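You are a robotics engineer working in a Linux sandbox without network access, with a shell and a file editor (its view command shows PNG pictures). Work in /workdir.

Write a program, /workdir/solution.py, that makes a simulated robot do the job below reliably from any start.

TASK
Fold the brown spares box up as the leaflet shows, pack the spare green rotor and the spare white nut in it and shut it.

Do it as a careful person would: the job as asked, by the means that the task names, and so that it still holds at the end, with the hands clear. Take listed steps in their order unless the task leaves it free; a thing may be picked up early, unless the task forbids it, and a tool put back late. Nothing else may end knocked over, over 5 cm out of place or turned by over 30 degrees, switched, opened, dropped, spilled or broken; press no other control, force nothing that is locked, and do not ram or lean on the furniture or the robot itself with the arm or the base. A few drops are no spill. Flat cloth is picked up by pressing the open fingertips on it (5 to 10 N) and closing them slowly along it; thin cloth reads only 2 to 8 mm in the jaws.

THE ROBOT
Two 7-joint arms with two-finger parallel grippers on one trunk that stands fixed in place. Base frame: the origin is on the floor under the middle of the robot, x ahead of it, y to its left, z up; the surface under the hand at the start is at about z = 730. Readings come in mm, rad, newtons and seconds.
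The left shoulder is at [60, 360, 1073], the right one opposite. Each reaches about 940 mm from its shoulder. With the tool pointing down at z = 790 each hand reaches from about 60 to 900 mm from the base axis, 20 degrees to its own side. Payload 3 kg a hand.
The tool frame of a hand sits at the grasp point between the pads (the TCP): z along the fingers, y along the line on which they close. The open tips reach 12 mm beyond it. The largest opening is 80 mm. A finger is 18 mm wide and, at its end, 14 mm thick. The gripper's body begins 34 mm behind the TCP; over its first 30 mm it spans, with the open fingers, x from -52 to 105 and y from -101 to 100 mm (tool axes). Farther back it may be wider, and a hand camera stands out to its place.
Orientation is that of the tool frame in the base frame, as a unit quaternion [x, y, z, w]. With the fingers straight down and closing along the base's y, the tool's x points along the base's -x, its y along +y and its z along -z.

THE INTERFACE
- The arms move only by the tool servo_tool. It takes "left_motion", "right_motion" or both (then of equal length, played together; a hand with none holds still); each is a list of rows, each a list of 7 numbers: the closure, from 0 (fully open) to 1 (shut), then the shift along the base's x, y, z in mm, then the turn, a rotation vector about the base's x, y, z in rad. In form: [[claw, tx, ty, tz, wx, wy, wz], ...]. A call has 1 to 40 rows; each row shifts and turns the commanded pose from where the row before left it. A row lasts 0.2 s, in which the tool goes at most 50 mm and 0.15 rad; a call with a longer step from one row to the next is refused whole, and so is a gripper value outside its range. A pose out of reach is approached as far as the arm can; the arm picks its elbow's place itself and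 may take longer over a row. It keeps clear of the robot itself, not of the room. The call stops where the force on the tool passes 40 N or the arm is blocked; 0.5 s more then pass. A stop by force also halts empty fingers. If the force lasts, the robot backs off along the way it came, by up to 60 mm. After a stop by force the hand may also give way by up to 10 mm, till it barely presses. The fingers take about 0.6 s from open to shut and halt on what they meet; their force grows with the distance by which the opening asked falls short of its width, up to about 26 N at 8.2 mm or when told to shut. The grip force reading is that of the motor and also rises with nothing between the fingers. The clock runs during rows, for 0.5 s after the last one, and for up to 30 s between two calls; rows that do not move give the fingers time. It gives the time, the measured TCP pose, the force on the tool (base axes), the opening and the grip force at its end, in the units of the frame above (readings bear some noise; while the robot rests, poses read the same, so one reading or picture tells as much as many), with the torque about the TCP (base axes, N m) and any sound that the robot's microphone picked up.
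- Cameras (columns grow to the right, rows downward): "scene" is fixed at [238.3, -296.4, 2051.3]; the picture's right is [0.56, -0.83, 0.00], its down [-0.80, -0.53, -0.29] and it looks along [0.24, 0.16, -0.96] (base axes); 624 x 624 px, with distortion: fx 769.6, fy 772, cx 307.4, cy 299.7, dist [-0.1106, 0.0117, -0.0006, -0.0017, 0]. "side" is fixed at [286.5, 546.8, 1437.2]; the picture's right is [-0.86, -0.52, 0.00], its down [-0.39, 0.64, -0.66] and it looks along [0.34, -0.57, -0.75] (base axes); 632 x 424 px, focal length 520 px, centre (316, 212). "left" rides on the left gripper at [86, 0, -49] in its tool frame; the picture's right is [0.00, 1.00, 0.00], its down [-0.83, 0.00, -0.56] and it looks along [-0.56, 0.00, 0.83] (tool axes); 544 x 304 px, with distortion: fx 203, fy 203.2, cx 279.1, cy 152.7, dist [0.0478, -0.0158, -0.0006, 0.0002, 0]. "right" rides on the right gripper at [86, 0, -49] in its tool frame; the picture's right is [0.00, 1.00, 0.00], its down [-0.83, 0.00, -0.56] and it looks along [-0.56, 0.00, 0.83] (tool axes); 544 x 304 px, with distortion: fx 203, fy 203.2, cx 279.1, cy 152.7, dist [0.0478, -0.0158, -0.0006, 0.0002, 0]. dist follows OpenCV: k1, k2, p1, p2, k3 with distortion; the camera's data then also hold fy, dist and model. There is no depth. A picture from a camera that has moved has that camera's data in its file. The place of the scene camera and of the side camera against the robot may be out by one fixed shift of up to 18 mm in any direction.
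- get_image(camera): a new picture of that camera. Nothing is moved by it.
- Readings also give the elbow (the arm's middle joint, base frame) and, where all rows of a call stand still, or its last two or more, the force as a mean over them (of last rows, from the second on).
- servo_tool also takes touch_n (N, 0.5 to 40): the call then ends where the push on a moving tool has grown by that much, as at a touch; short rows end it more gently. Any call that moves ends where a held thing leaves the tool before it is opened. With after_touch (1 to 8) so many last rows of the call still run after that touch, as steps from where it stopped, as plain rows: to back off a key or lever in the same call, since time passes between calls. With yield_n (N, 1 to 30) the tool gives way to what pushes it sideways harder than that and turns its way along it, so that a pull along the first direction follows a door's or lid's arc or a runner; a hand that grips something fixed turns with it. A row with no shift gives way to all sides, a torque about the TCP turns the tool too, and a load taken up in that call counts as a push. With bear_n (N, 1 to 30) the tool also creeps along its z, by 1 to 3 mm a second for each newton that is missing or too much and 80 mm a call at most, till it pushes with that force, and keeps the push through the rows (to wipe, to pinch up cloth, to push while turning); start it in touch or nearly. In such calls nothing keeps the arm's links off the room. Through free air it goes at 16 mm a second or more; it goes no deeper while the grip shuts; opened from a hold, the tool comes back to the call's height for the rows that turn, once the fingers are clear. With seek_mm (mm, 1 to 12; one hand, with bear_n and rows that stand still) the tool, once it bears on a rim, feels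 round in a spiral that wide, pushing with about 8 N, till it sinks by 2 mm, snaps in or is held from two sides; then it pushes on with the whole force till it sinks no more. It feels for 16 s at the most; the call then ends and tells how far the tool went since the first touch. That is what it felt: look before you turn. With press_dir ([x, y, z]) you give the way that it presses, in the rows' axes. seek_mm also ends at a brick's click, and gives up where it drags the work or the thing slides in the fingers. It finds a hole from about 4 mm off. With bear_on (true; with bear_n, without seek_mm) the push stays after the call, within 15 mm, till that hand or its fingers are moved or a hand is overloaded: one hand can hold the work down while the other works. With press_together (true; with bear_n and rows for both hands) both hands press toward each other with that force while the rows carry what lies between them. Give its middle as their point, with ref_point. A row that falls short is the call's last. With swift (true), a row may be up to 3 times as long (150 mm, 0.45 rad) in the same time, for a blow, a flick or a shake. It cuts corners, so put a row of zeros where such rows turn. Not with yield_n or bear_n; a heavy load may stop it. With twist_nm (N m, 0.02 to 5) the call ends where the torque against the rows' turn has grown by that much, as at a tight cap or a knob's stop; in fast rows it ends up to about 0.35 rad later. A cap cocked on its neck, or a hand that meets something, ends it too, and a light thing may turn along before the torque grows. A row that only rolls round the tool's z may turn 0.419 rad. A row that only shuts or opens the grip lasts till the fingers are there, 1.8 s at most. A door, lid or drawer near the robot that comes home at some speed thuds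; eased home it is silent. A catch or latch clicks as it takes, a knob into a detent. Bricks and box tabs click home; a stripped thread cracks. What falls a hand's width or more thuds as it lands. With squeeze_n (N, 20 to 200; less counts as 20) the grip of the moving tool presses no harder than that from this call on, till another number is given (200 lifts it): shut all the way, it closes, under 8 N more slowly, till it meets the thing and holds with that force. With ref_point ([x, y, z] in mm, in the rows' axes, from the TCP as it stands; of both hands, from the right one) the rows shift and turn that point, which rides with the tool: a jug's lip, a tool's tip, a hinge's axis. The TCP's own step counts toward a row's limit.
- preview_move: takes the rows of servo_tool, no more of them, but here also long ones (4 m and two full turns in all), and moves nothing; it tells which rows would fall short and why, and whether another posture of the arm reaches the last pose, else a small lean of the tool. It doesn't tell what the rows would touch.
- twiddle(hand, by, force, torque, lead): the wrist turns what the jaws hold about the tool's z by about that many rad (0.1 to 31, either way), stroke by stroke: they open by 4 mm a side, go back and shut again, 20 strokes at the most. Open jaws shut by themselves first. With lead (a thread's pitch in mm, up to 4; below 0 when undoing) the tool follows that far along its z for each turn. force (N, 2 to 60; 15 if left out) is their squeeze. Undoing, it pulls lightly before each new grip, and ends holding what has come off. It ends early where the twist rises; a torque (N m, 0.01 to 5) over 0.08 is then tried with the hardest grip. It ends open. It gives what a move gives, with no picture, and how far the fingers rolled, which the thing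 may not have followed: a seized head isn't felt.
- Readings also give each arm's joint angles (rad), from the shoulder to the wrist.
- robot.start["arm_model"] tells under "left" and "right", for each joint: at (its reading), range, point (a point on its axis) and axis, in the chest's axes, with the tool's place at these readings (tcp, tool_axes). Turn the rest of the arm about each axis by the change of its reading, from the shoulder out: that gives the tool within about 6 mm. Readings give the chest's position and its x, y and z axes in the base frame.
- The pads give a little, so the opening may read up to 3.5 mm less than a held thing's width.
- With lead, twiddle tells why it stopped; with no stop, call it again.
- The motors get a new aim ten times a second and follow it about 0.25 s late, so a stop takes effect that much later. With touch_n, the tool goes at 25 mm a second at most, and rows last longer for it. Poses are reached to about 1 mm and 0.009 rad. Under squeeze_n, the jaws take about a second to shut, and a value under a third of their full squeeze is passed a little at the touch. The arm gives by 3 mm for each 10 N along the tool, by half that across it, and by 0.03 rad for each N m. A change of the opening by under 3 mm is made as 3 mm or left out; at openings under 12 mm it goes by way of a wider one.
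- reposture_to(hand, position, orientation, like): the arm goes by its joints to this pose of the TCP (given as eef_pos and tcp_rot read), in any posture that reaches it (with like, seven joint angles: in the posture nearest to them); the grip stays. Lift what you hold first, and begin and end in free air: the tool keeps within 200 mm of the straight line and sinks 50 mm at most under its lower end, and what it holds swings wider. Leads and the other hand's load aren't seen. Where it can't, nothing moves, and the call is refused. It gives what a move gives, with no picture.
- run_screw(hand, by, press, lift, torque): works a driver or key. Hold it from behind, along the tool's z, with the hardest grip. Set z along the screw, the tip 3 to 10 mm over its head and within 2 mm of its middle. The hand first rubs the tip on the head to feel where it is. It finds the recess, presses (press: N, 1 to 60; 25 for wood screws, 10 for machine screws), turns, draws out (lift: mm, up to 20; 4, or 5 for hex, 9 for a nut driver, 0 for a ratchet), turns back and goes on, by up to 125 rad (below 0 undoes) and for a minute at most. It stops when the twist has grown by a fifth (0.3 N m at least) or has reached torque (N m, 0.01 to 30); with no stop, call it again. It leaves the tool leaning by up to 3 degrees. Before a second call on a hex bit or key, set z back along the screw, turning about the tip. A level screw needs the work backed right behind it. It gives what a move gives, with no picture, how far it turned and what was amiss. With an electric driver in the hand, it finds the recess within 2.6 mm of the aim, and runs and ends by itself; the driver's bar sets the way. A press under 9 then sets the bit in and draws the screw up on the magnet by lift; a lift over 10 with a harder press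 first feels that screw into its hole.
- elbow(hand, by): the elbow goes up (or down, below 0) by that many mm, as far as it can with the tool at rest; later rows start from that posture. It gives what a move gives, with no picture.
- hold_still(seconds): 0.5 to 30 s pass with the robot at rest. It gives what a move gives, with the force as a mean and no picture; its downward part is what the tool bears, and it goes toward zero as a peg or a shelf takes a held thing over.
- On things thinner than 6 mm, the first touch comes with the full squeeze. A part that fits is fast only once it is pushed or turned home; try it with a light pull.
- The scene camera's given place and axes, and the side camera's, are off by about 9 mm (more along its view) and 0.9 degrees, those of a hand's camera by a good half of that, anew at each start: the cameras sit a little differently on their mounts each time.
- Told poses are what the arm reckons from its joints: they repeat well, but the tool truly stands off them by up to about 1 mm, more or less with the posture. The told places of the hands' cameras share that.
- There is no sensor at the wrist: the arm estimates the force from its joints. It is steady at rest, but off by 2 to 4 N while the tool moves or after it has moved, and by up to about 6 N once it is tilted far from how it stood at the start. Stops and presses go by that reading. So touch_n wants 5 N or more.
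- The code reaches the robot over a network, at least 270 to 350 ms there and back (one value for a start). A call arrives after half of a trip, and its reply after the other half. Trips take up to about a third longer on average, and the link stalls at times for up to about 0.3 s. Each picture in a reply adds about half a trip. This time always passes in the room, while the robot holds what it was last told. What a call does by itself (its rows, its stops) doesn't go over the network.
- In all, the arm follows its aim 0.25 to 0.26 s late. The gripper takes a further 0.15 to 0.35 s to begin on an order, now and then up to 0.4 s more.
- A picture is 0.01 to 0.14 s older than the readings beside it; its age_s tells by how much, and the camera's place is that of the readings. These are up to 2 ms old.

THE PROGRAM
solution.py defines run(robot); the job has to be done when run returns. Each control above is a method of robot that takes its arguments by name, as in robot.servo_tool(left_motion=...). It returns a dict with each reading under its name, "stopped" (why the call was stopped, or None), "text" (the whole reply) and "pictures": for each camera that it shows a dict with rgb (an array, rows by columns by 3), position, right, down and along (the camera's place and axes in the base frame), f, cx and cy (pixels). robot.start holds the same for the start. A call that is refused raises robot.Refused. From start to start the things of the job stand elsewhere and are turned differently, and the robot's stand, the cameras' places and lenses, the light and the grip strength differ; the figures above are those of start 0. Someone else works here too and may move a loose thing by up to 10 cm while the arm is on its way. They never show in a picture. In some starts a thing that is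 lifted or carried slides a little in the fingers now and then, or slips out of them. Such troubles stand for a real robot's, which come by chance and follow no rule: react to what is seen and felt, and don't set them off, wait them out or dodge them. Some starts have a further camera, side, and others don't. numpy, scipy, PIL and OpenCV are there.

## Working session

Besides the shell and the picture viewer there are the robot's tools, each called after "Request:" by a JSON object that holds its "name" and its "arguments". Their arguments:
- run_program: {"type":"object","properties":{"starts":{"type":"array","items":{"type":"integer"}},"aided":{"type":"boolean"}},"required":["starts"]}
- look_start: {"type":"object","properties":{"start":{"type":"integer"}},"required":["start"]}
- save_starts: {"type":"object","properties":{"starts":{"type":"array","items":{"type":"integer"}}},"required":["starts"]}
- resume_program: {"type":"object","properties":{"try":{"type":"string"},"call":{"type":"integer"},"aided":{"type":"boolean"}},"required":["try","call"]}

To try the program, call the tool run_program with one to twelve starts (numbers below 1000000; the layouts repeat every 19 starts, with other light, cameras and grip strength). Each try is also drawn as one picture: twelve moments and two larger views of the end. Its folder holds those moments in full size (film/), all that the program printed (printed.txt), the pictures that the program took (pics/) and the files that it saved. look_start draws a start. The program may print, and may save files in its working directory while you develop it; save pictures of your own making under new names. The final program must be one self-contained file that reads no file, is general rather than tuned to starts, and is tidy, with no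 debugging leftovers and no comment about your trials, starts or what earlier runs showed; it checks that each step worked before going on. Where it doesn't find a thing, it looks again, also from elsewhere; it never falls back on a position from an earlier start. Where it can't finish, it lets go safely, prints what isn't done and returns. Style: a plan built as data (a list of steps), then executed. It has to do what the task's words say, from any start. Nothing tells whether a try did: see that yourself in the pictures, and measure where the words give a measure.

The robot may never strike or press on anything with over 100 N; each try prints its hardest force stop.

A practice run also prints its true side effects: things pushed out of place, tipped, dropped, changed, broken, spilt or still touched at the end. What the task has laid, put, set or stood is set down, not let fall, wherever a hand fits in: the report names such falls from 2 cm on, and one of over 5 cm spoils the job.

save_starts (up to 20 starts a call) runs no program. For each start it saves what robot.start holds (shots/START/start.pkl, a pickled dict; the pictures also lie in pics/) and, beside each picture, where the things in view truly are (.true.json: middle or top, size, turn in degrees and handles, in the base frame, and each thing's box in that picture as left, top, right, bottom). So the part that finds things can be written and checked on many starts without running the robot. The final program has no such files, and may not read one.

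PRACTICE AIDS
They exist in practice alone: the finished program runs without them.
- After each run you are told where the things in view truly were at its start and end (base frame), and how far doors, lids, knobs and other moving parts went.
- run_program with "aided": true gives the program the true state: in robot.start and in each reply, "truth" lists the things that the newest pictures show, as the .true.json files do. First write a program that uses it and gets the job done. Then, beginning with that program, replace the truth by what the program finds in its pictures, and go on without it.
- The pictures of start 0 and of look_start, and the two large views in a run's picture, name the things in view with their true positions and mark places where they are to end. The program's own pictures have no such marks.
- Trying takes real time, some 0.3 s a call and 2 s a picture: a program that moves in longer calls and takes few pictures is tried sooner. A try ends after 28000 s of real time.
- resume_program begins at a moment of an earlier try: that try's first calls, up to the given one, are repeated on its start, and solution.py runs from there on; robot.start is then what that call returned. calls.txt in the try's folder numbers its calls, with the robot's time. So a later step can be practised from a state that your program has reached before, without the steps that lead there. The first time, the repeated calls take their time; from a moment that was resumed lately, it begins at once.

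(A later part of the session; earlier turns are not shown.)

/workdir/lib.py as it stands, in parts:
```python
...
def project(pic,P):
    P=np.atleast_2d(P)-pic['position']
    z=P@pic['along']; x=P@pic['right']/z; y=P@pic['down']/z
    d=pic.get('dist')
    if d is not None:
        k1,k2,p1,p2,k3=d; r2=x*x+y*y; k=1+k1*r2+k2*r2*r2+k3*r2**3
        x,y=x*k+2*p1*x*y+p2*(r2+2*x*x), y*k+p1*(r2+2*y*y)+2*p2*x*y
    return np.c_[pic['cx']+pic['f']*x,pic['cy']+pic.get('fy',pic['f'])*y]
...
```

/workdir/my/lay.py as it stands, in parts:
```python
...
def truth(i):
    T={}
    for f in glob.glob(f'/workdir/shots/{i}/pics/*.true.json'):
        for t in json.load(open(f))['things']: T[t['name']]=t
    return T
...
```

```bash
cd /workdir; cat kin.py; ls runs runs/026 runs/026/*; cat my/L; cat my/lay.py
```

```text
import numpy as np, pickle
from scipy.spatial.transform import Rotation as Ro
def rodr(a,t):
    K=np.array([[0,-a[2],a[1]],[a[2],0,-a[0]],[-a[1],a[0],0]])
    return np.eye(3)+np.sin(t)*K+(1-np.cos(t))*K@K
class Arm:
    def __init__(s,start,h):
        m=start['arm_model'][h]; c=np.array(start['chest position'])
        s.q0=np.array(m['at']); s.lim=np.array(m['range']); s.P=np.array(m['point'])+c
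        s.A=np.array(m['axis']); s.A/=np.linalg.norm(s.A,axis=1)[:,None]
        s.tcp=np.array(m['tcp'])+c; s.R0=Ro.from_matrix(np.array(m['tool_axes']).T).as_matrix()
    def fk(s,q):
        R=np.eye(3); t=np.zeros(3); P=[];A=[]
        for i in range(7):
            P.append(R@s.P[i]+t); A.append(R@s.A[i])
            Ri=rodr(s.A[i],q[i]-s.q0[i]); t=t+R@(s.P[i]-Ri@s.P[i]); R=R@Ri
        return R@s.tcp+t,R@s.R0,np.array(P),np.array(A)
    def jac(s,p,P,A): return np.r_[np.cross(A,p-P).T,A.T]
    def ik(s,p,R,q,n=60,qpref=None):
        q=np.array(q,float); W=np.r_[1,1,1,300,300,300.]
        for it in range(n):
            pc,Rc,P,A=s.fk(q)
            e=np.r_[p-pc,Ro.from_matrix(R@Rc.T).as_rotvec()]*W
            J=s.jac(pc,P,A)*W[:,None]
            mid=s.lim.mean(1); half=(s.lim[:,1]-s.lim[:,0])/2
            room=half-np.abs(q-mid)
            g=-np.sign(q-mid)*np.maximum(0,0.35-room)*0.6
            if qpref is not None: g=g+0.05*(qpref-q)*np.array([0,0,1,0,0,0,0])
            Ji=J.T@np.linalg.inv(J@J.T+25*np.eye(6))
            dq=Ji@e+(np.eye(7)-Ji@J)@g
            m=np.abs(dq).max()
            if m>0.3: dq*=0.3/m
            q=np.clip(q+dq,s.lim[:,0],s.lim[:,1])
            if np.linalg.norm(e)<0.3 and m<3e-3: break
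        return q,np.linalg.norm(e)

def hand_boxes(w=0.):
    """(lo,hi) boxes in the tool frame"""
    g=w/2
    B=[((-9,g,-8),(9,g+14,11.7)),((-9,-g-14,-8),(9,-g,11.7)),
       ((-10.5,g,-34),(10.5,g+26,-8)),((-10.5,-g-26,-34),(10.5,-g,-8)),
       ((-22,-101,-50),(22,100,-34)),((-32,-103,-112),(32,101,-50)),
       ((-52,-22,-93),(-29,22,-49)),((30,-22,-70),(105,22,-38)),
       ((-45,-45,-160),(45,45,-100))]
    return [(np.array(a,float),np.array(b,float)) for a,b in B]
def box_pts(lo,hi,d=12):
    ax=[np.linspace(lo[i],hi[i],max(2,int((hi[i]-lo[i])/d)+2)) for i in range(3)]
    P=np.stack(np.meshgrid(*ax,indexing='ij'),-1).reshape(-1,3)
    return P[((np.abs(P-lo)<1e-6)|(np.abs(P-hi)<1e-6)).sum(1)>=1]
_c={}
def hand_pts(w):
    k=round(w)
    if k not in _c: _c[k]=np.vstack([box_pts(*b) for b in hand_boxes(w)])
    return _c[k]
def sdf(P,boxes):
    out=np.full(len(P),1e9)
    for lo,hi in boxes:
        q=np.maximum(lo-P,P-hi); out=np.minimum(out,np.linalg.norm(np.maximum(q,0),axis=1)+np.minimum(q.max(1),0))
    return out
def hand_gap(a,b):
    (p,R,w),(p2,R2,w2)=a,b
    d1=sdf((hand_pts(w)@R.T+p-p2)@R2,hand_boxes(w2)).min()
    d2=sdf((hand_pts(w2)@R2.T+p2-p)@R,hand_boxes(w)).min()
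    return min(d1,d2)
def segd(a,b,c,d):
    t=np.linspace(0,1,25)[:,None]; P=a+(b-a)*t
    u=d-c; k=np.clip((P-c)@u/max(u@u,1e-9),0,1)[:,None]
    return np.linalg.norm(P-c-u*k,axis=1).min()
runs:
002_start0
003_start0
004_start0
005_start0
006_start0
007_start0
008_start0
009_start0
010_start0
011_start0
012_start0
013_start0
014_start0
015_start0
016_start0
017_start0
018_start7
019_start0
020_start0
021_start0
022_start0
023_start0
024_start0
025_start0
026_start0
#!/bin/bash
d=$(ls -d /workdir/runs/* | tail -${N:-1} | head -1); echo $d; cut -c1-${C:-220} $d/log.txt | tail -${1:-200}
import json,glob,pickle,numpy as np
def truth(i):
    T={}
    for f in glob.glob(f'/workdir/shots/{i}/pics/*.true.json'):
        for t in json.load(open(f))['things']: T[t['name']]=t
    return T
def rect(t):
    a=np.radians(t['yaw']); R=np.array([[np.cos(a),-np.sin(a)],[np.sin(a),np.cos(a)]])
    return np.array(t['centre'][:2])+(np.array([[1,1],[1,-1],[-1,-1],[-1,1]])*np.array(t['size'][:2])/2)@R.T
if __name__=='__main__':
    from PIL import Image,ImageDraw
    im=Image.new('RGB',(5*330,4*330),'white'); d=ImageDraw.Draw(im)
    for i in range(19):
        T=truth(i); b=T['brown spares box']; a=np.radians(b['yaw']);R=np.array([[np.cos(a),np.sin(a)],[-np.sin(a),np.cos(a)]])
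        B=lambda P:(np.atleast_2d(P)[:,:2]-b['centre'][:2])@R.T
        o=np.array([(i%5)*330+150,(i//5)*330+150])
        S=lambda P:[tuple(o+0.3*np.array([-v,-u])) for u,v in P]
        d.polygon(S([(145,141),(145,-146),(97,-146),(97,-194),(-97,-194),(-97,-146),(-145,-146),(-145,141),(-133,298),(-80,346),(80,346),(133,298)]),outline='brown')
        d.text(tuple(o),f"{i} x{b['centre'][0]:.0f} y{b['yaw']:.0f}",fill='black')
        for n,t in T.items():
            if 'brown' in n: continue
            if 'size' in t and 'centre' in t: d.polygon(S(B(rect(t))),outline='blue' if 'leaf' in n else 'green' if 'spare' in n else 'gray')
            elif 'corners' in t: d.polygon(S(B(t['corners'])),outline='orange')
        for y in (360,-360): p=S(B([60,y]))[0]; d.ellipse([p[0]-3,p[1]-3,p[0]+3,p[1]+3],fill='red')
    im.save('my/a.png')ls: cannot access 'runs/026': No such file or directory
ls: cannot access 'runs/026/*': No such file or directory
```

```bash
cd /workdir; ls runs/026_start0 runs/026_start0/*/; my/L; ls my start0/pics; cat runs/026_start0/printed.txt | tail -30
```

```text
runs/026_start0:
calls.txt
data.pkl
film
film.png
log.txt
pics
printed.txt
solution.py

runs/026_start0/film/:
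00_0s.png
01_3s.png
02_17s.png
03_22s.png
04_27s.png
05_33s.png
06_45s.png
07_50s.png
08_56s.png
09_62s.png
10_76s.png
11_76s.png

runs/026_start0/pics/:
000_left.json
000_left.png
000_right.json
000_right.png
000_scene.json
000_scene.png
000_side.json
000_side.png
002_scene.json
002_scene.png
/workdir/runs/026_start0
[8] hold  L [-73.   19.6  16.3] e[ 3.3 -2.6 12.5] F[ 1.9 -2.  25.6] T[60  7 22] w80.0 f0 |  box=[0 0 1] y-7 t0
[17]   R [112.3 -10.3  14.7] e[-1.3 -0.3 -0.4] F[-0.4  1.  -3. ] T[-26  -7  -6] w80.0 f0 |  box=[0 0 1] y-7 t0
[19]   R [ 98.3 -10.8  16.5] e[-0.3 -0.8  1.4] F[ 0.9  0.8 -0.4] T[-10 -26  16] w80.0 f0 |  box=[-1  0  1] y-7 t0
[21] arc  R [ 81.7 -10.4  50.4] e[-1.  -0.4  0.1] F[ 0.1  0.4 -4.2] T[ -4   2 -11] w80.0 f0 |  box=[-1  0  1] y-7 t0
[22]   R [112.1 -11.   51.7] e[-1.5 -1.   0.1] F[ 0.7 -1.2 -4.6] T[6 5 2] w80.0 f0 |  box=[-1  0  1] y-7 t0
[26]   R [112.3 -10.4  14.5] e[-1.3 -0.4 -0.7] F[-2.   1.3 -1.1] T[-12 -14  13] w80.0 f0 |  box=[0 0 1] y-7 t0
[27]   R [102.7 -11.9  17.1] e[ 4.1 -1.9  1.9] F[11.4 -1.9 -3.4] T[ 33 -12 -19] w80.0 f0 | RS=3 box=[-1 -1  1] y-7 t0
[30] arc  R [ 81.3 -10.3  50.2] e[-1.3 -0.3 -0.2] F[-0.7  1.8 -3. ] T[-19 -40  -4] w80.0 f0 |  box=[-1 -1  1] y-7 t0
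[31]   R [112.4  -9.9  51.5] e[-1.2  0.1 -0.1] F[-3.2 -2.1 -3.6] T[ 13 -35  -3] w80.0 f0 |  box=[-1 -1  1] y-7 t0
[34]   R [112.  -10.5  15.6] e[-1.6 -0.5  0.5] F[-0.9 -2.5 -4.3] T[ 16 -10  -2] w80.0 f0 |  box=[0 0 1] y-7 t0
[36]   R [102.7 -12.1  17.2] e[ 4.1 -2.1  2.1] F[13.6 -0.4 -3.8] T[  8  -8 -10] w80.2 f0 | RS=3 box=[-1  0  1] y-8 t0
[38] arc  R [ 81.3 -10.6  49.8] e[-1.3 -0.6 -0.5] F[-1.1 -0.1 -2.7] T[-3 -9 -8] w80.0 f0 |  box=[-1  0  1] y-8 t0
[40]   R [112.5 -10.9  51.6] e[-1.1 -0.9  0. ] F[-1.4 -1.2 -2.8] T[ 15 -20   1] w80.0 f0 |  box=[-1  0  1] y-8 t0
[46]   R [165.9 -10.7  12.4] e[-1.1 -0.7 -0.1] F[ 0.3  0.7 -3.8] T[-18  -6 -19] w0.0 f20 |  box=[0 0 1] y-8 t0
[48]   R [155.8 -11.2  14.5] e[ 3.8 -1.2  2. ] F[10.   2.3 -4.8] T[-10 -32   6] w0.0 f20 | RS=3 box=[ 0 -1  1] y-8 t0
[50] arc  R [138.7 -12.1  49.8] e[ 2.7 -2.1  2.1] F[ 9.5 -1.4 -1.4] T[ 15  12 -14] w0.0 f20 | LS=1 RS=51 box=[-1 -1  1] y-8 t0
[51]   R [165.6 -11.3  49.3] e[-1.4 -1.3 -0.4] F[ 0.4 -0.4 -1.4] T[ 4  2 10] w0.0 f21 | LS=1 RS=21 box=[-1 -1  1] y-8 t0
[58] hold  L [-119.    20.1   16. ] e[ 2.2 -2.2 12.2] F[ 2.4 -0.3 28.7] T[64 13 18] w80.0 f0 | RS=21 box=[-1  0  1] y-8 t0
[63] 45  R [141.5 -13.7  33.3] e[ 2.6 -1.3  1.6] F[ 7.2  1.5 -2. ] T[ -9   6 -10] w0.0 f21 | RS=41 box=[0 0 1] y-8 t0
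[65] 70  R [124.1 -13.7  46.8] e[ 2.6 -1.3  3.8] F[ 6.4 -0.9  1.4] T[16  6 -5] w0.0 f21 | RS=67 box=[0 0 1] y-8 t0
[66] 90  R [105.5 -13.5  54.4] e[ 1.5 -1.1  1.6] F[ 2.  -2.9 -1.6] T[ 14 -23  -4] w0.0 f20 | LS=1 RS=89 box=[0 0 3] y-8 t1
[68] 120  R [ 85.  -13.   49.8] e[ 0.8 -0.6  1.6] F[ 4.2 -0.7 -1.8] T[10  7  3] w0.0 f21 | RS=120 box=[0 0 1] y-8 t0
[70] 150  R [ 74.5 -13.2  41.3] e[ 4.4 -0.8  7.2] F[ 7.5 -1.5  8.7] T[ 4 -6 31] w0.0 f20 | RS=139 RF=-3 RB=-3 box=[-1  0  1] y-8 t0
[71] 172  R [ 71.6 -13.3  38.1] e[ 5.9 -0.8 18.2] F[ 3.1 -5.  29.9] T[-18  18  13] w0.0 f20 | RS=144 RF=-14 RB=-14 box=[-1  0  1] y-8 t0
[76] free  R [132.9 -13.1  91.5] e[-1.1 -0.6  0.1] F[ 0.   0.5 -1.6] T[  0   5 -12] w0.0 f20 | RS=79 RF=-7 RB=-7 box=[-1  0  1] y-8 t0
my:
L
a.png
b.png
cal.py
lay.py
leaf0.png
leaf1.png
leaf2.png
leaf3.png
leaf4.png
leaf5.png
leaf6.png
leaf7.png
leaf8.png
leafs.png
ortho.py
scenes0.png
scenes1.png
scenes2.png
stiff.py
tab.py

start0/pics:
000_left.json
000_left.png
000_right.json
000_right.png
000_scene.json
000_scene.png
000_side.json
000_side.png
```

View /workdir/start0/pics/000_scene.png

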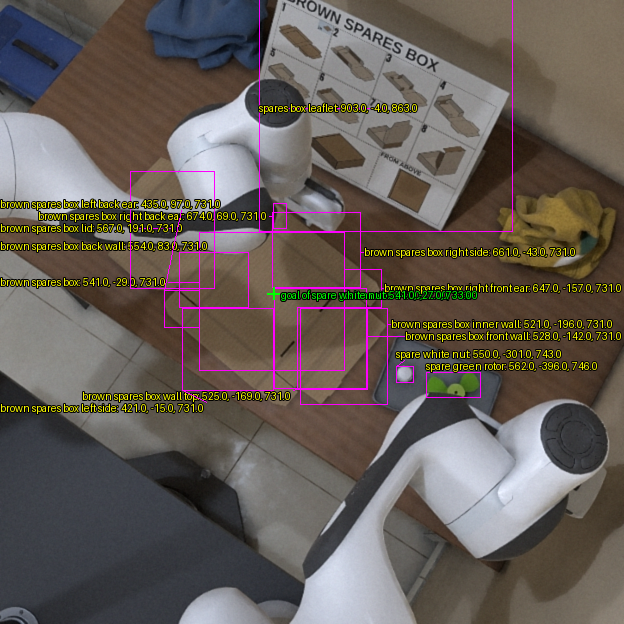

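View /workdir/my/leafs.png

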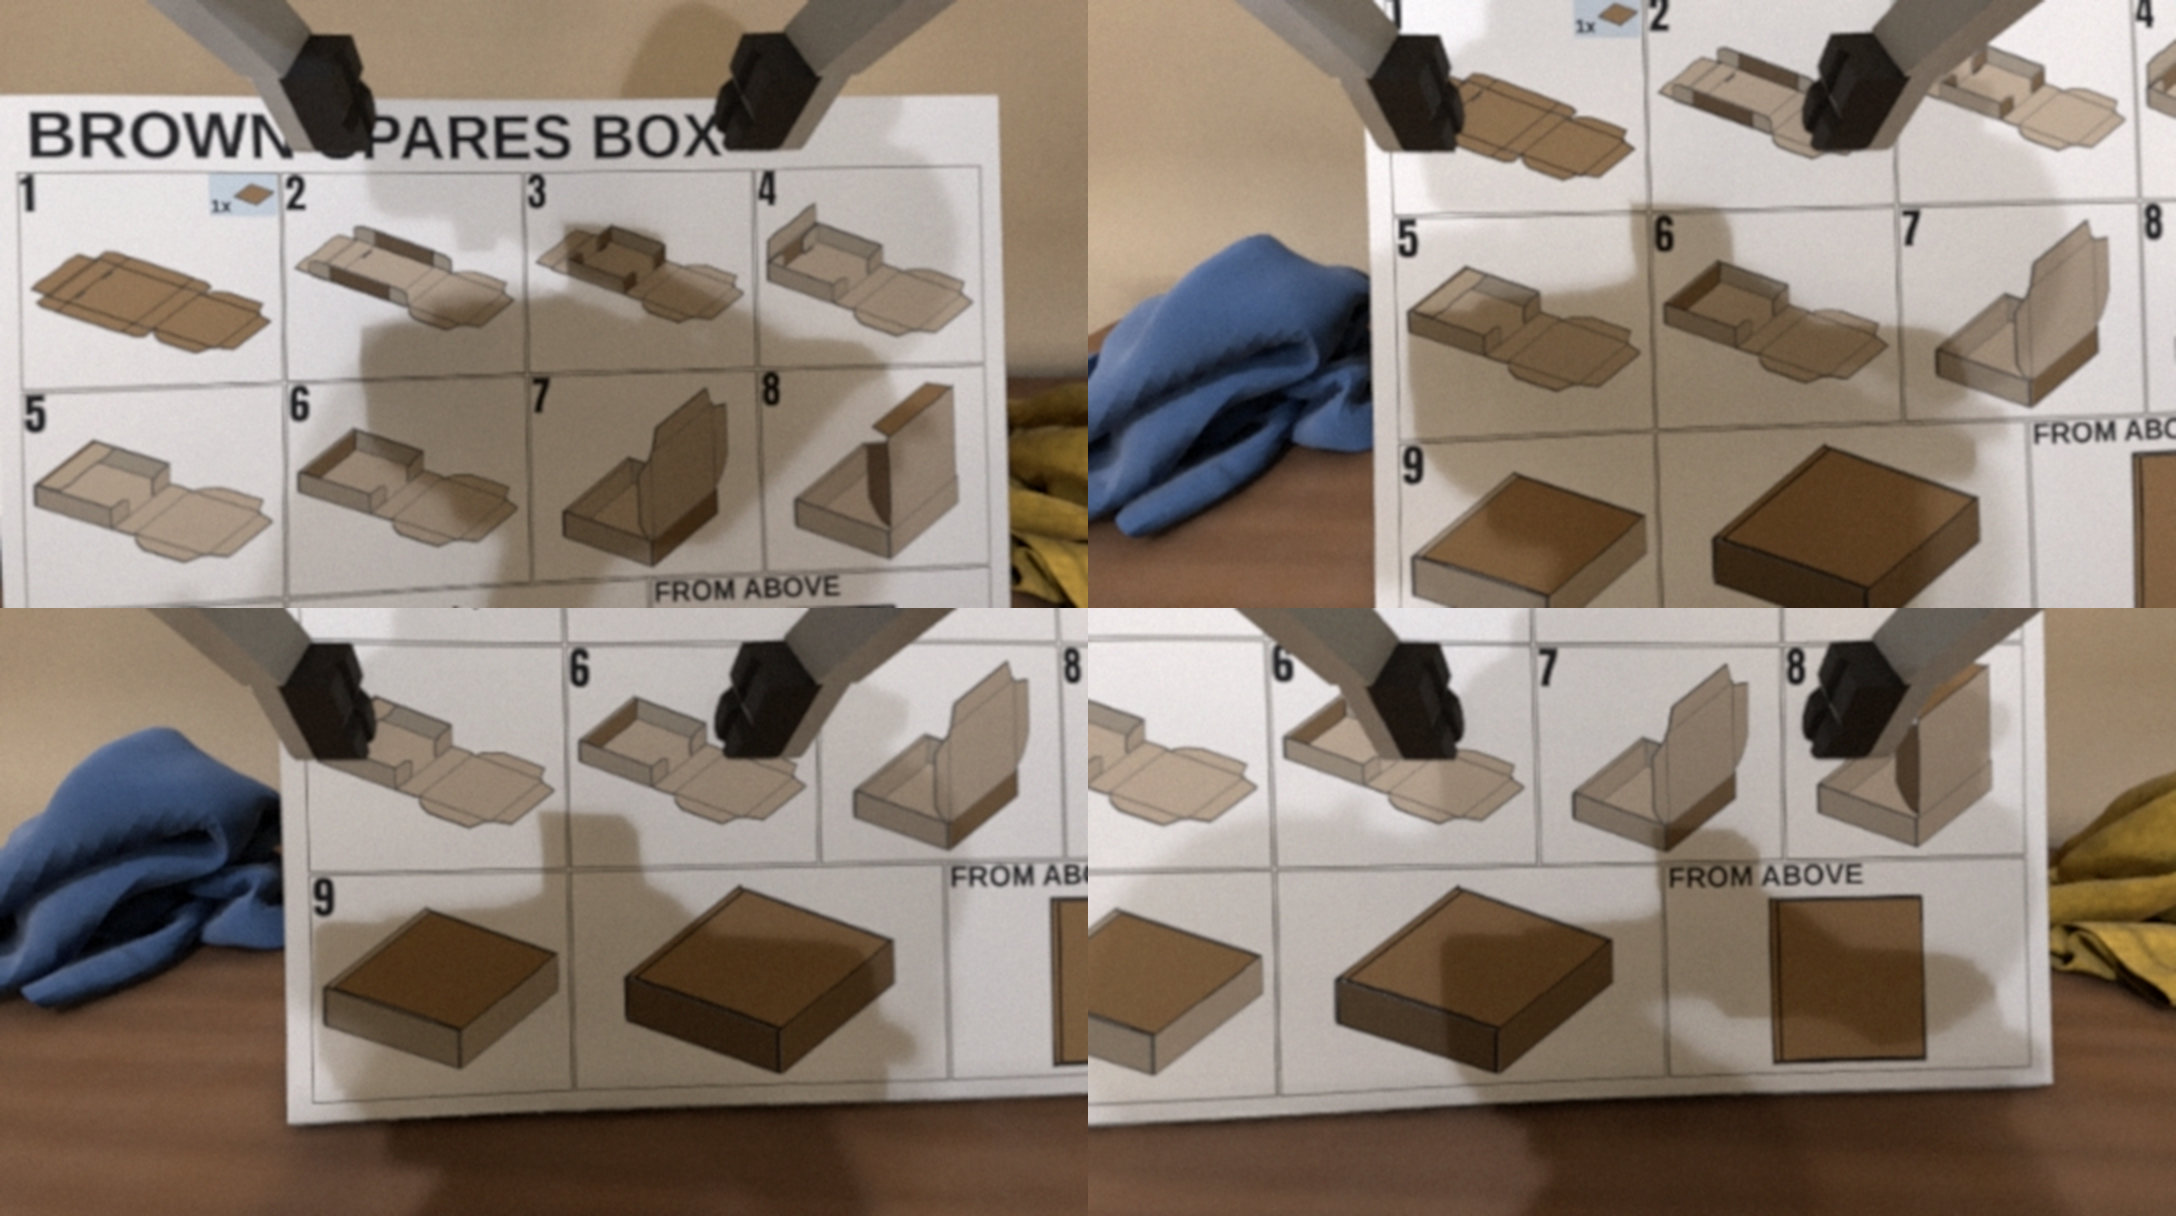

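View /workdir/runs/026_start0/film.png

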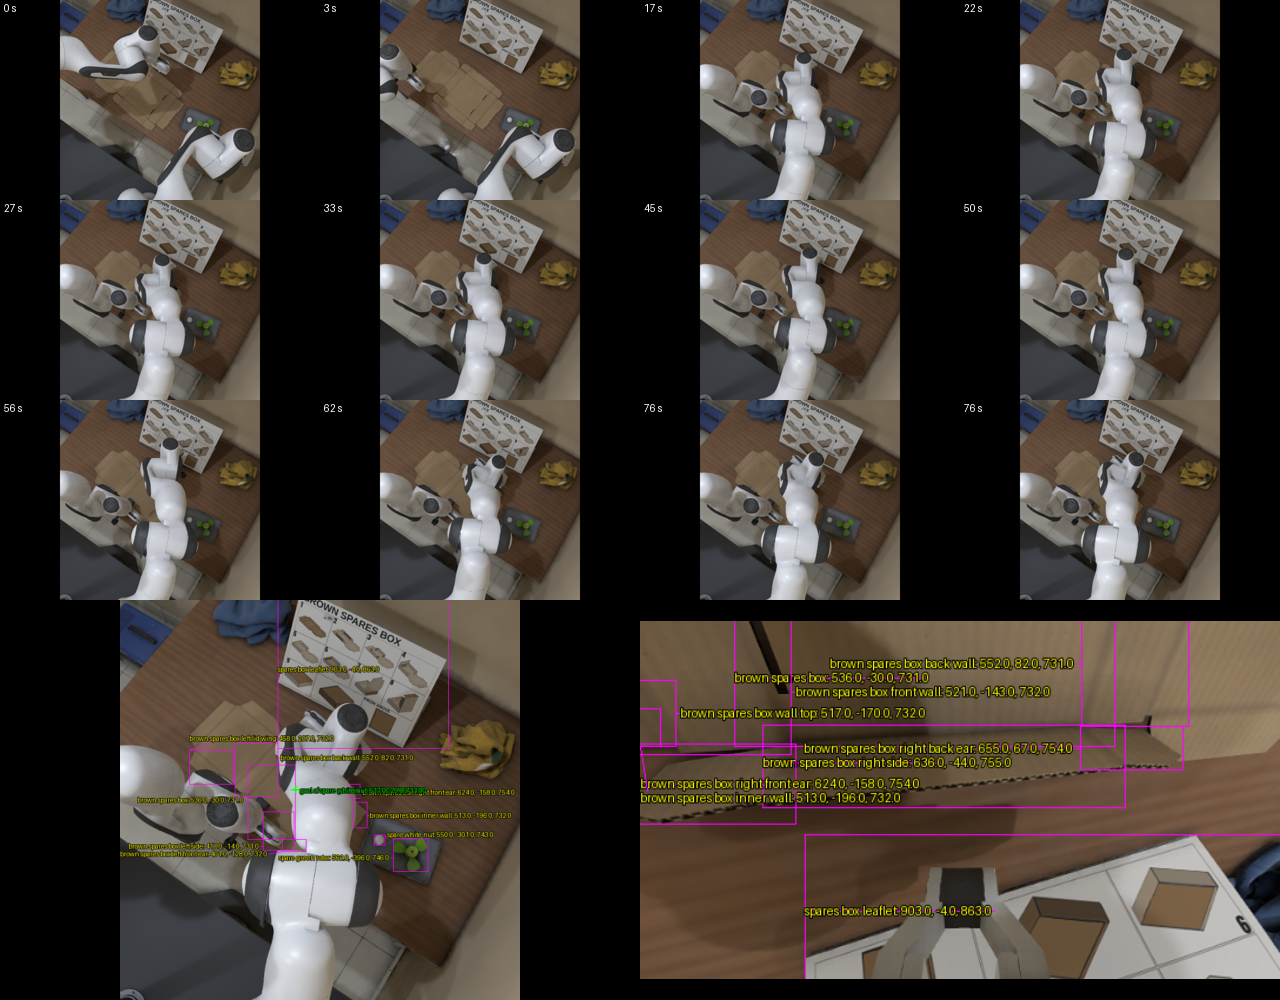

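```bash
cd /workdir; cat runs/026_start0/calls.txt | cut -c1-100 | tail -12; python3 -c "
import pickle
f=open('runs/026_start0/data.pkl','rb');L=[]
while True:
    try: L.append(pickle.load(f))
    except EOFError: break
for r,c,t in L:
    if t=='172':
        for x in r['truth']: print(x)
"
```

```text
32 52.4 s servo_tool
33 54.2 s servo_tool
34 55.6 s servo_tool
35 57.5 s servo_tool
36 61.5 s servo_tool
37 63.1 s servo_tool
38 64.8 s servo_tool
39 66.4 s servo_tool
40 68.1 s servo_tool
41 69.7 s servo_tool
42 71.2 s servo_tool
43 75.7 s servo_tool
{'name': 'brown spares box', 'centre': [536.0, -30.0, 731.0], 'size': [193.0, 178.0, 3.0], 'yaw': -8.0, 'tilt': 0, 'foot_top_z': [730.0, 733.0]}
{'name': 'spare green rotor', 'centre': [562.0, -396.0, 746.0], 'size': [86.0, 94.0, 24.0], 'yaw': -139.0, 'tilt': 0, 'foot_top_z': [734.0, 758.0]}
{'name': 'brown spares box inside', 'top': [537.0, -29.0, 733.0], 'size': [166.0, 141.0], 'yaw': -8.0}
{'name': 'spare white nut', 'centre': [550.0, -301.0, 743.0], 'size': [28.0, 28.0, 18.0], 'yaw': -169.0, 'tilt': 0, 'foot_top_z': [734.0, 752.0]}
{'name': 'brown spares box left side', 'centre': [417.0, -14.0, 731.0], 'moves': 'turns', 'axis': [0.14, 0.99, 0.0], 'pivot': [441.0, -17.0, 731.0], 'now': -0.0, 'shut_open': [90.0, 0.0]}
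{'name': 'brown spares box right side', 'centre': [613.0, -41.0, 746.0], 'moves': 'turns', 'axis': [-0.14, -0.99, 0.0], 'pivot': [632.0, -44.0, 731.0], 'now': 144.5, 'shut_open': [90.0, 0.0]}
{'name': 'brown spares box left back ear', 'centre': [433.0, 98.0, 732.0], 'handles': [[445.0, 117.0, 732.0]], 'moves': 'turns', 'axis': [0.99, -0.14, 0.0], 'pivot': [428.0, 71.0, 731.0], 'now': 0.3, 'shut_open': [90.0, 0.0]}
{'name': 'brown spares box right front ear', 'centre': [601.0, -154.0, 751.0], 'handles': [[605.0, -177.0, 753.0]], 'moves': 'turns', 'axis': [0.81, -0.11, -0.58], 'pivot': [600.0, -126.0, 746.0], 'now': -13.9, 'shut_open': [90.0, 0.0]}
{'name': 'brown spares box right back ear', 'centre': [632.0, 69.0, 751.0], 'handles': [[641.0, 88.0, 752.0]], 'moves': 'turns', 'axis': [-0.81, 0.11, 0.58], 'pivot': [624.0, 44.0, 746.0], 'now': -14.0, 'shut_open': [90.0, 0.0]}
{'name': 'brown spares box front wall', 'centre': [521.0, -143.0, 732.0], 'moves': 'turns', 'axis': [-0.99, 0.14, 0.0], 'pivot': [524.0, -119.0, 731.0], 'now': 0.0, 'shut_open': [90.0, 0.0]}
{'name': 'brown spares box left front ear', 'centre': [401.0, -128.0, 732.0], 'handles': [[408.0, -152.0, 732.0]], 'moves': 'turns', 'axis': [-0.99, 0.14, 0.0], 'pivot': [405.0, -99.0, 731.0], 'now': 0.1, 'shut_open': [90.0, 0.0]}
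{'name': 'brown spares box back wall', 'centre': [552.0, 82.0, 731.0], 'moves': 'turns', 'axis': [0.99, -0.14, 0.0], 'pivot': [549.0, 58.0, 731.0], 'now': 0.0, 'shut_open': [90.0, 0.0]}
{'name': 'brown spares box wall top', 'centre': [517.0, -170.0, 732.0], 'moves': 'turns', 'axis': [-0.99, 0.14, 0.0], 'pivot': [518.0, -166.0, 732.0], 'now': -0.0, 'shut_open': [90.0, 0.0]}
{'name': 'brown spares box inner wall', 'centre': [513.0, -196.0, 732.0], 'handles': [[511.0, -212.0, 732.0]], 'moves': 'turns', 'axis': [-0.99, 0.14, 0.0], 'pivot': [517.0, -173.0, 732.0], 'now': -0.0, 'shut_open': [90.0, 0.0]}
{'name': 'brown spares box left lid wing', 'centre': [458.0, 207.0, 732.0], 'handles': [[446.0, 220.0, 732.0]], 'moves': 'turns', 'axis': [0.14, 0.99, 0.0], 'pivot': [476.0, 202.0, 732.0], 'now': 0.3, 'shut_open': [90.0, 0.0]}
{'name': 'brown spares box lid', 'centre': [567.0, 189.0, 731.0], 'moves': 'turns', 'axis': [0.99, -0.14, 0.0], 'pivot': [555.0, 105.0, 731.0], 'now': -0.0, 'shut_open': [90.0, 0.0]}
```

```bash
cd /workdir; cat my/ortho.py; cat > my/ortho2.py <<'E'
import sys; sys.path.insert(0,'/workdir'); sys.path.insert(0,'/workdir/my')
from lib import *
from lay import truth,rect
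from PIL import ImageDraw
tiles=[]
for i in range(19):
    st=pickle.load(open(f'shots/{i}/start.pkl','rb')); T=truth(i); b=T['brown spares box']
    a=np.radians(b['yaw']); c=np.array([*b['centre'][:2],730.])
    U=np.array([np.cos(a),np.sin(a),0]); V=np.array([-np.sin(a),np.cos(a),0])
    vv,uu=np.meshgrid(np.arange(520,-480,-2.5),np.arange(380,-380,-2.5))
    P=c+uu[...,None]*U+vv[...,None]*V
    pic=st['pictures']['scene']; q=project(pic,P.reshape(-1,3)).reshape(*uu.shape,2).astype(np.float32)
    im=cv2.remap(pic['rgb'],q[...,0],q[...,1],cv2.INTER_LINEAR)
    im=Image.fromarray(im); d=ImageDraw.Draw(im); d.text((4,4),f"{i} x{c[0]:.0f} y{c[1]:.0f} yaw{b['yaw']:.0f}",fill='yellow')
    for u in(-145,-200,145,200,260): d.line([(150,(380-u)/2.5),(260,(380-u)/2.5)],fill='cyan')
    tiles.append(np.array(im))
tiles.append(tiles[0]*0)
Image.fromarray(np.vstack([np.hstack(tiles[r*5:r*5+5]) for r in range(4)])).save('my/a.png')
E
python3 my/ortho2.py
```

```text
import sys; sys.path.insert(0,'/workdir')
from lib import *
def ortho(pic,c,yaw,ext=(-170,170,-220,370),s=3,z=732.6):
    u=np.arange(ext[0],ext[1],1/s); v=np.arange(ext[2],ext[3],1/s)
    V,U=np.meshgrid(v,u)
    a=np.radians(yaw)
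    P=np.stack([c[0]+U*np.cos(a)-V*np.sin(a),c[1]+U*np.sin(a)+V*np.cos(a),U*0+z],-1).reshape(-1,3)
    q=project(pic,P).reshape(*U.shape,2).astype('f4')
    D=P-pic['position']; bad=((D@pic['along'])/np.linalg.norm(D,axis=1)<0.5).reshape(U.shape); q[bad]=-10
    return cv2.remap(pic['rgb'],q[...,0],q[...,1],cv2.INTER_CUBIC)
if __name__=='__main__':
    acc=None
    ims=[];ds=[]
    for k in range(8):
        p=pickle.load(open(f'runs/003_start0/top{k}.pkl','rb'))
        o=ortho(p,[541,-29],-7); ims.append(o)
        a=np.radians(-7); d=p['position'][:2]-[541,-29]; cu,cv=d[0]*np.cos(a)+d[1]*np.sin(a),-d[0]*np.sin(a)+d[1]*np.cos(a)
        V,U=np.meshgrid(np.arange(-220,370,1/3),np.arange(-170,170,1/3))
        ds.append(np.hypot((U-cu+15)*1.5,V-cv)+1e4*(o.sum(2)==0))
    j=np.argmin(ds,0); out=np.zeros_like(ims[0])
    for k in range(8): out[j==k]=ims[k][j==k]
    out=np.clip(out*2.0,0,255).astype('uint8')
    for v in range(-200,370,50): cv2.putText(out,str(v),((v+220)*3,20),0,0.5,(255,255,0)); cv2.line(out,((v+220)*3,0),((v+220)*3,25),(255,255,0))
    for u in range(-150,170,50): cv2.putText(out,str(u),(0,(u+170)*3),0,0.5,(255,255,0)); cv2.line(out,(0,(u+170)*3),(25,(u+170)*3),(255,255,0))
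    Image.fromarray(out).save('my/a.png')
    W=Image.new('RGB',(2176,1216))
    for j in range(4):
        W.paste(Image.open(f'runs/003_start0/grip{j}.png').resize((1088,608),Image.LANCZOS),((j%2)*1088,(j//2)*608))
    W.save('my/b.png')
```

View /workdir/my/a.png

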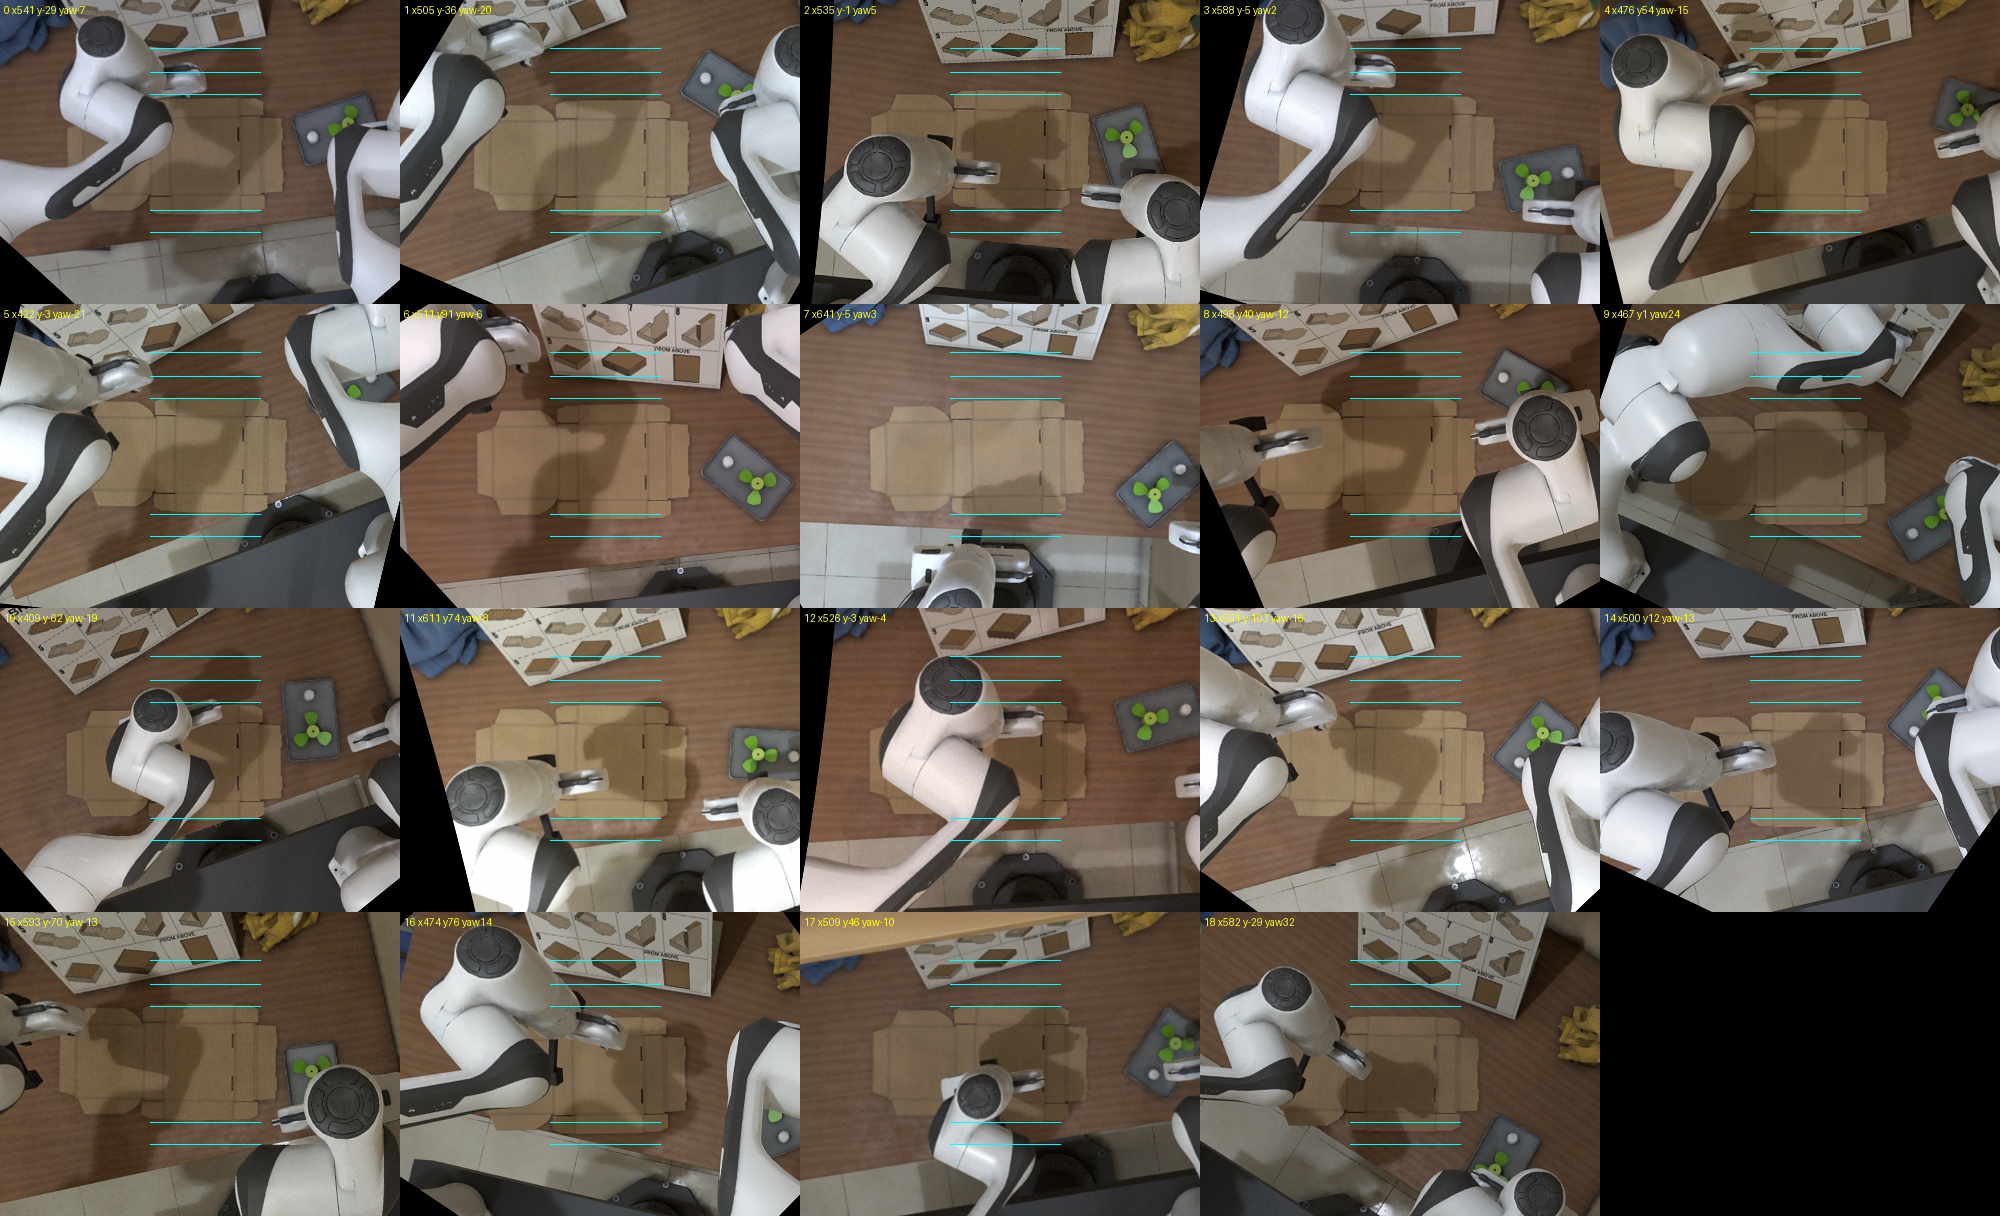

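```bash
cd /workdir; cat > my/ortho3.py <<'E'
import sys; sys.path.insert(0,'/workdir'); sys.path.insert(0,'/workdir/my')
from lib import *
from lay import truth,rect
from PIL import ImageDraw
tiles=[]
for i in range(19):
    st=pickle.load(open(f'shots/{i}/start.pkl','rb')); T=truth(i); b=T['brown spares box']
    yy,xx=np.meshgrid(np.arange(650,-550,-3.),np.arange(1050,150,-3.))
    P=np.stack([xx,yy,xx*0+730],-1)
    pic=st['pictures']['scene']; q=project(pic,P.reshape(-1,3)).reshape(*xx.shape,2).astype(np.float32)
    im=cv2.remap(pic['rgb'],q[...,0],q[...,1],cv2.INTER_LINEAR)
    im=Image.fromarray(im); d=ImageDraw.Draw(im); d.text((4,4),f"{i}",fill='yellow')
    for x in range(200,1000,100): d.line([(0,(1050-x)/3),(12,(1050-x)/3)],fill='cyan'); d.line([(388,(1050-x)/3),(400,(1050-x)/3)],fill='cyan'); d.text((14,(1050-x)/3-5),str(x),fill='cyan')
    for y in range(-400,601,200): d.text(((650-y)/3-5,288),str(y),fill='cyan')
    tiles.append(np.array(im))
    s=''
    for n,t in T.items():
        if 'brown' in n and n!='brown spares box': continue
        if 'centre' in t: s+=f" | {n[-7:]} {t['centre'][0]:.0f},{t['centre'][1]:.0f} y{t.get('yaw',0):.0f}"+(f" {t['size']}" if i==0 else '')
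    print(i,s)
tiles.append(tiles[0]*0)
Image.fromarray(np.vstack([np.hstack(tiles[r*5:r*5+5]) for r in range(4)])).save('my/a.png')
E
python3 my/ortho3.py
```

```text
0  | res box 541,-29 y-7 [193.0, 178.0, 3.0] | n rotor 562,-396 y-139 [86.0, 94.0, 24.0] | ite nut 550,-301 y-169 [28.0, 28.0, 18.0] | leaflet 903,-4 y-87 [420.0, 193.0, 265.0]
1  | res box 505,-36 y-20 | n rotor 533,-379 y158 | ite nut 612,-324 y128 | ey tray 563,-363 y128 | leaflet 915,24 y-88
2  | res box 535,-1 y5 | n rotor 594,-282 y-38 | ite nut 504,-313 y-68 | ey tray 561,-289 y-68
3  | res box 588,-5 y2 | n rotor 538,-287 y46 | ite nut 558,-381 y16 | ey tray 541,-321 y16 | leaflet 969,38 y-84
4  | res box 476,54 y-15 | n rotor 496,-352 y-2 | ite nut 441,-430 y-32 | leaflet 798,-57 y-90 | ey tray 474,-377 y-32
5  | res box 422,-3 y-21 | n rotor 435,-359 y50 | ite nut 461,-451 y20 | ey tray 440,-393 y20 | leaflet 800,-19 y-82 | t-shirt 829,-403 y0
6  | res box 511,91 y-6 | n rotor 403,-259 y165 | ite nut 475,-195 y135 | ey tray 431,-239 y135 | t-shirt 829,-353 y0 | leaflet 798,-10 y-102
7  | res box 641,-5 y3 | n rotor 570,-367 y75 | ite nut 633,-439 y45 | ey tray 590,-395 y45
8  | res box 498,40 y-12 | n rotor 566,-328 y169 | ite nut 634,-260 y139 | ey tray 593,-307 y139
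9  | res box 467,1 y24 | n rotor 490,-362 y-95 | ite nut 415,-302 y-125 | leaflet 854,51 y-99 | ey tray 465,-338 y-125
10  | res box 409,-62 y-19 | n rotor 390,-334 y105 | ite nut 481,-363 y75 | ey tray 421,-348 y75
11  | res box 611,74 y-8 | n rotor 586,-297 y19 | ite nut 562,-389 y-11 | ey tray 574,-329 y-11
12  | res box 526,-3 y-4 | n rotor 609,-348 y41 | ite nut 623,-443 y11 | ey tray 610,-382 y11
13  | res box 591,-103 y-16 | n rotor 571,-460 y-115 | ite nut 521,-378 y-145 | ey tray 556,-429 y-145
14  | res box 500,12 y-13 | n rotor 583,-353 y-113 | ite nut 530,-273 y-143 | ey tray 567,-322 y-143
15  | res box 593,-70 y-13 | n rotor 511,-347 y-64 | ite nut 417,-334 y-94 | ey tray 478,-338 y-94 | leaflet 919,-14 y-90
16  | res box 474,76 y14 | n rotor 504,-333 y-25 | ite nut 422,-383 y-55 | ey tray 473,-347 y-55
17  | res box 509,46 y-10 | n rotor 492,-372 y-103 | ite nut 426,-302 y-133 | ey tray 472,-345 y-133
18  | res box 582,-29 y32 | n rotor 496,-350 y123 | ite nut 592,-351 y93 | ey tray 530,-354 y93
```

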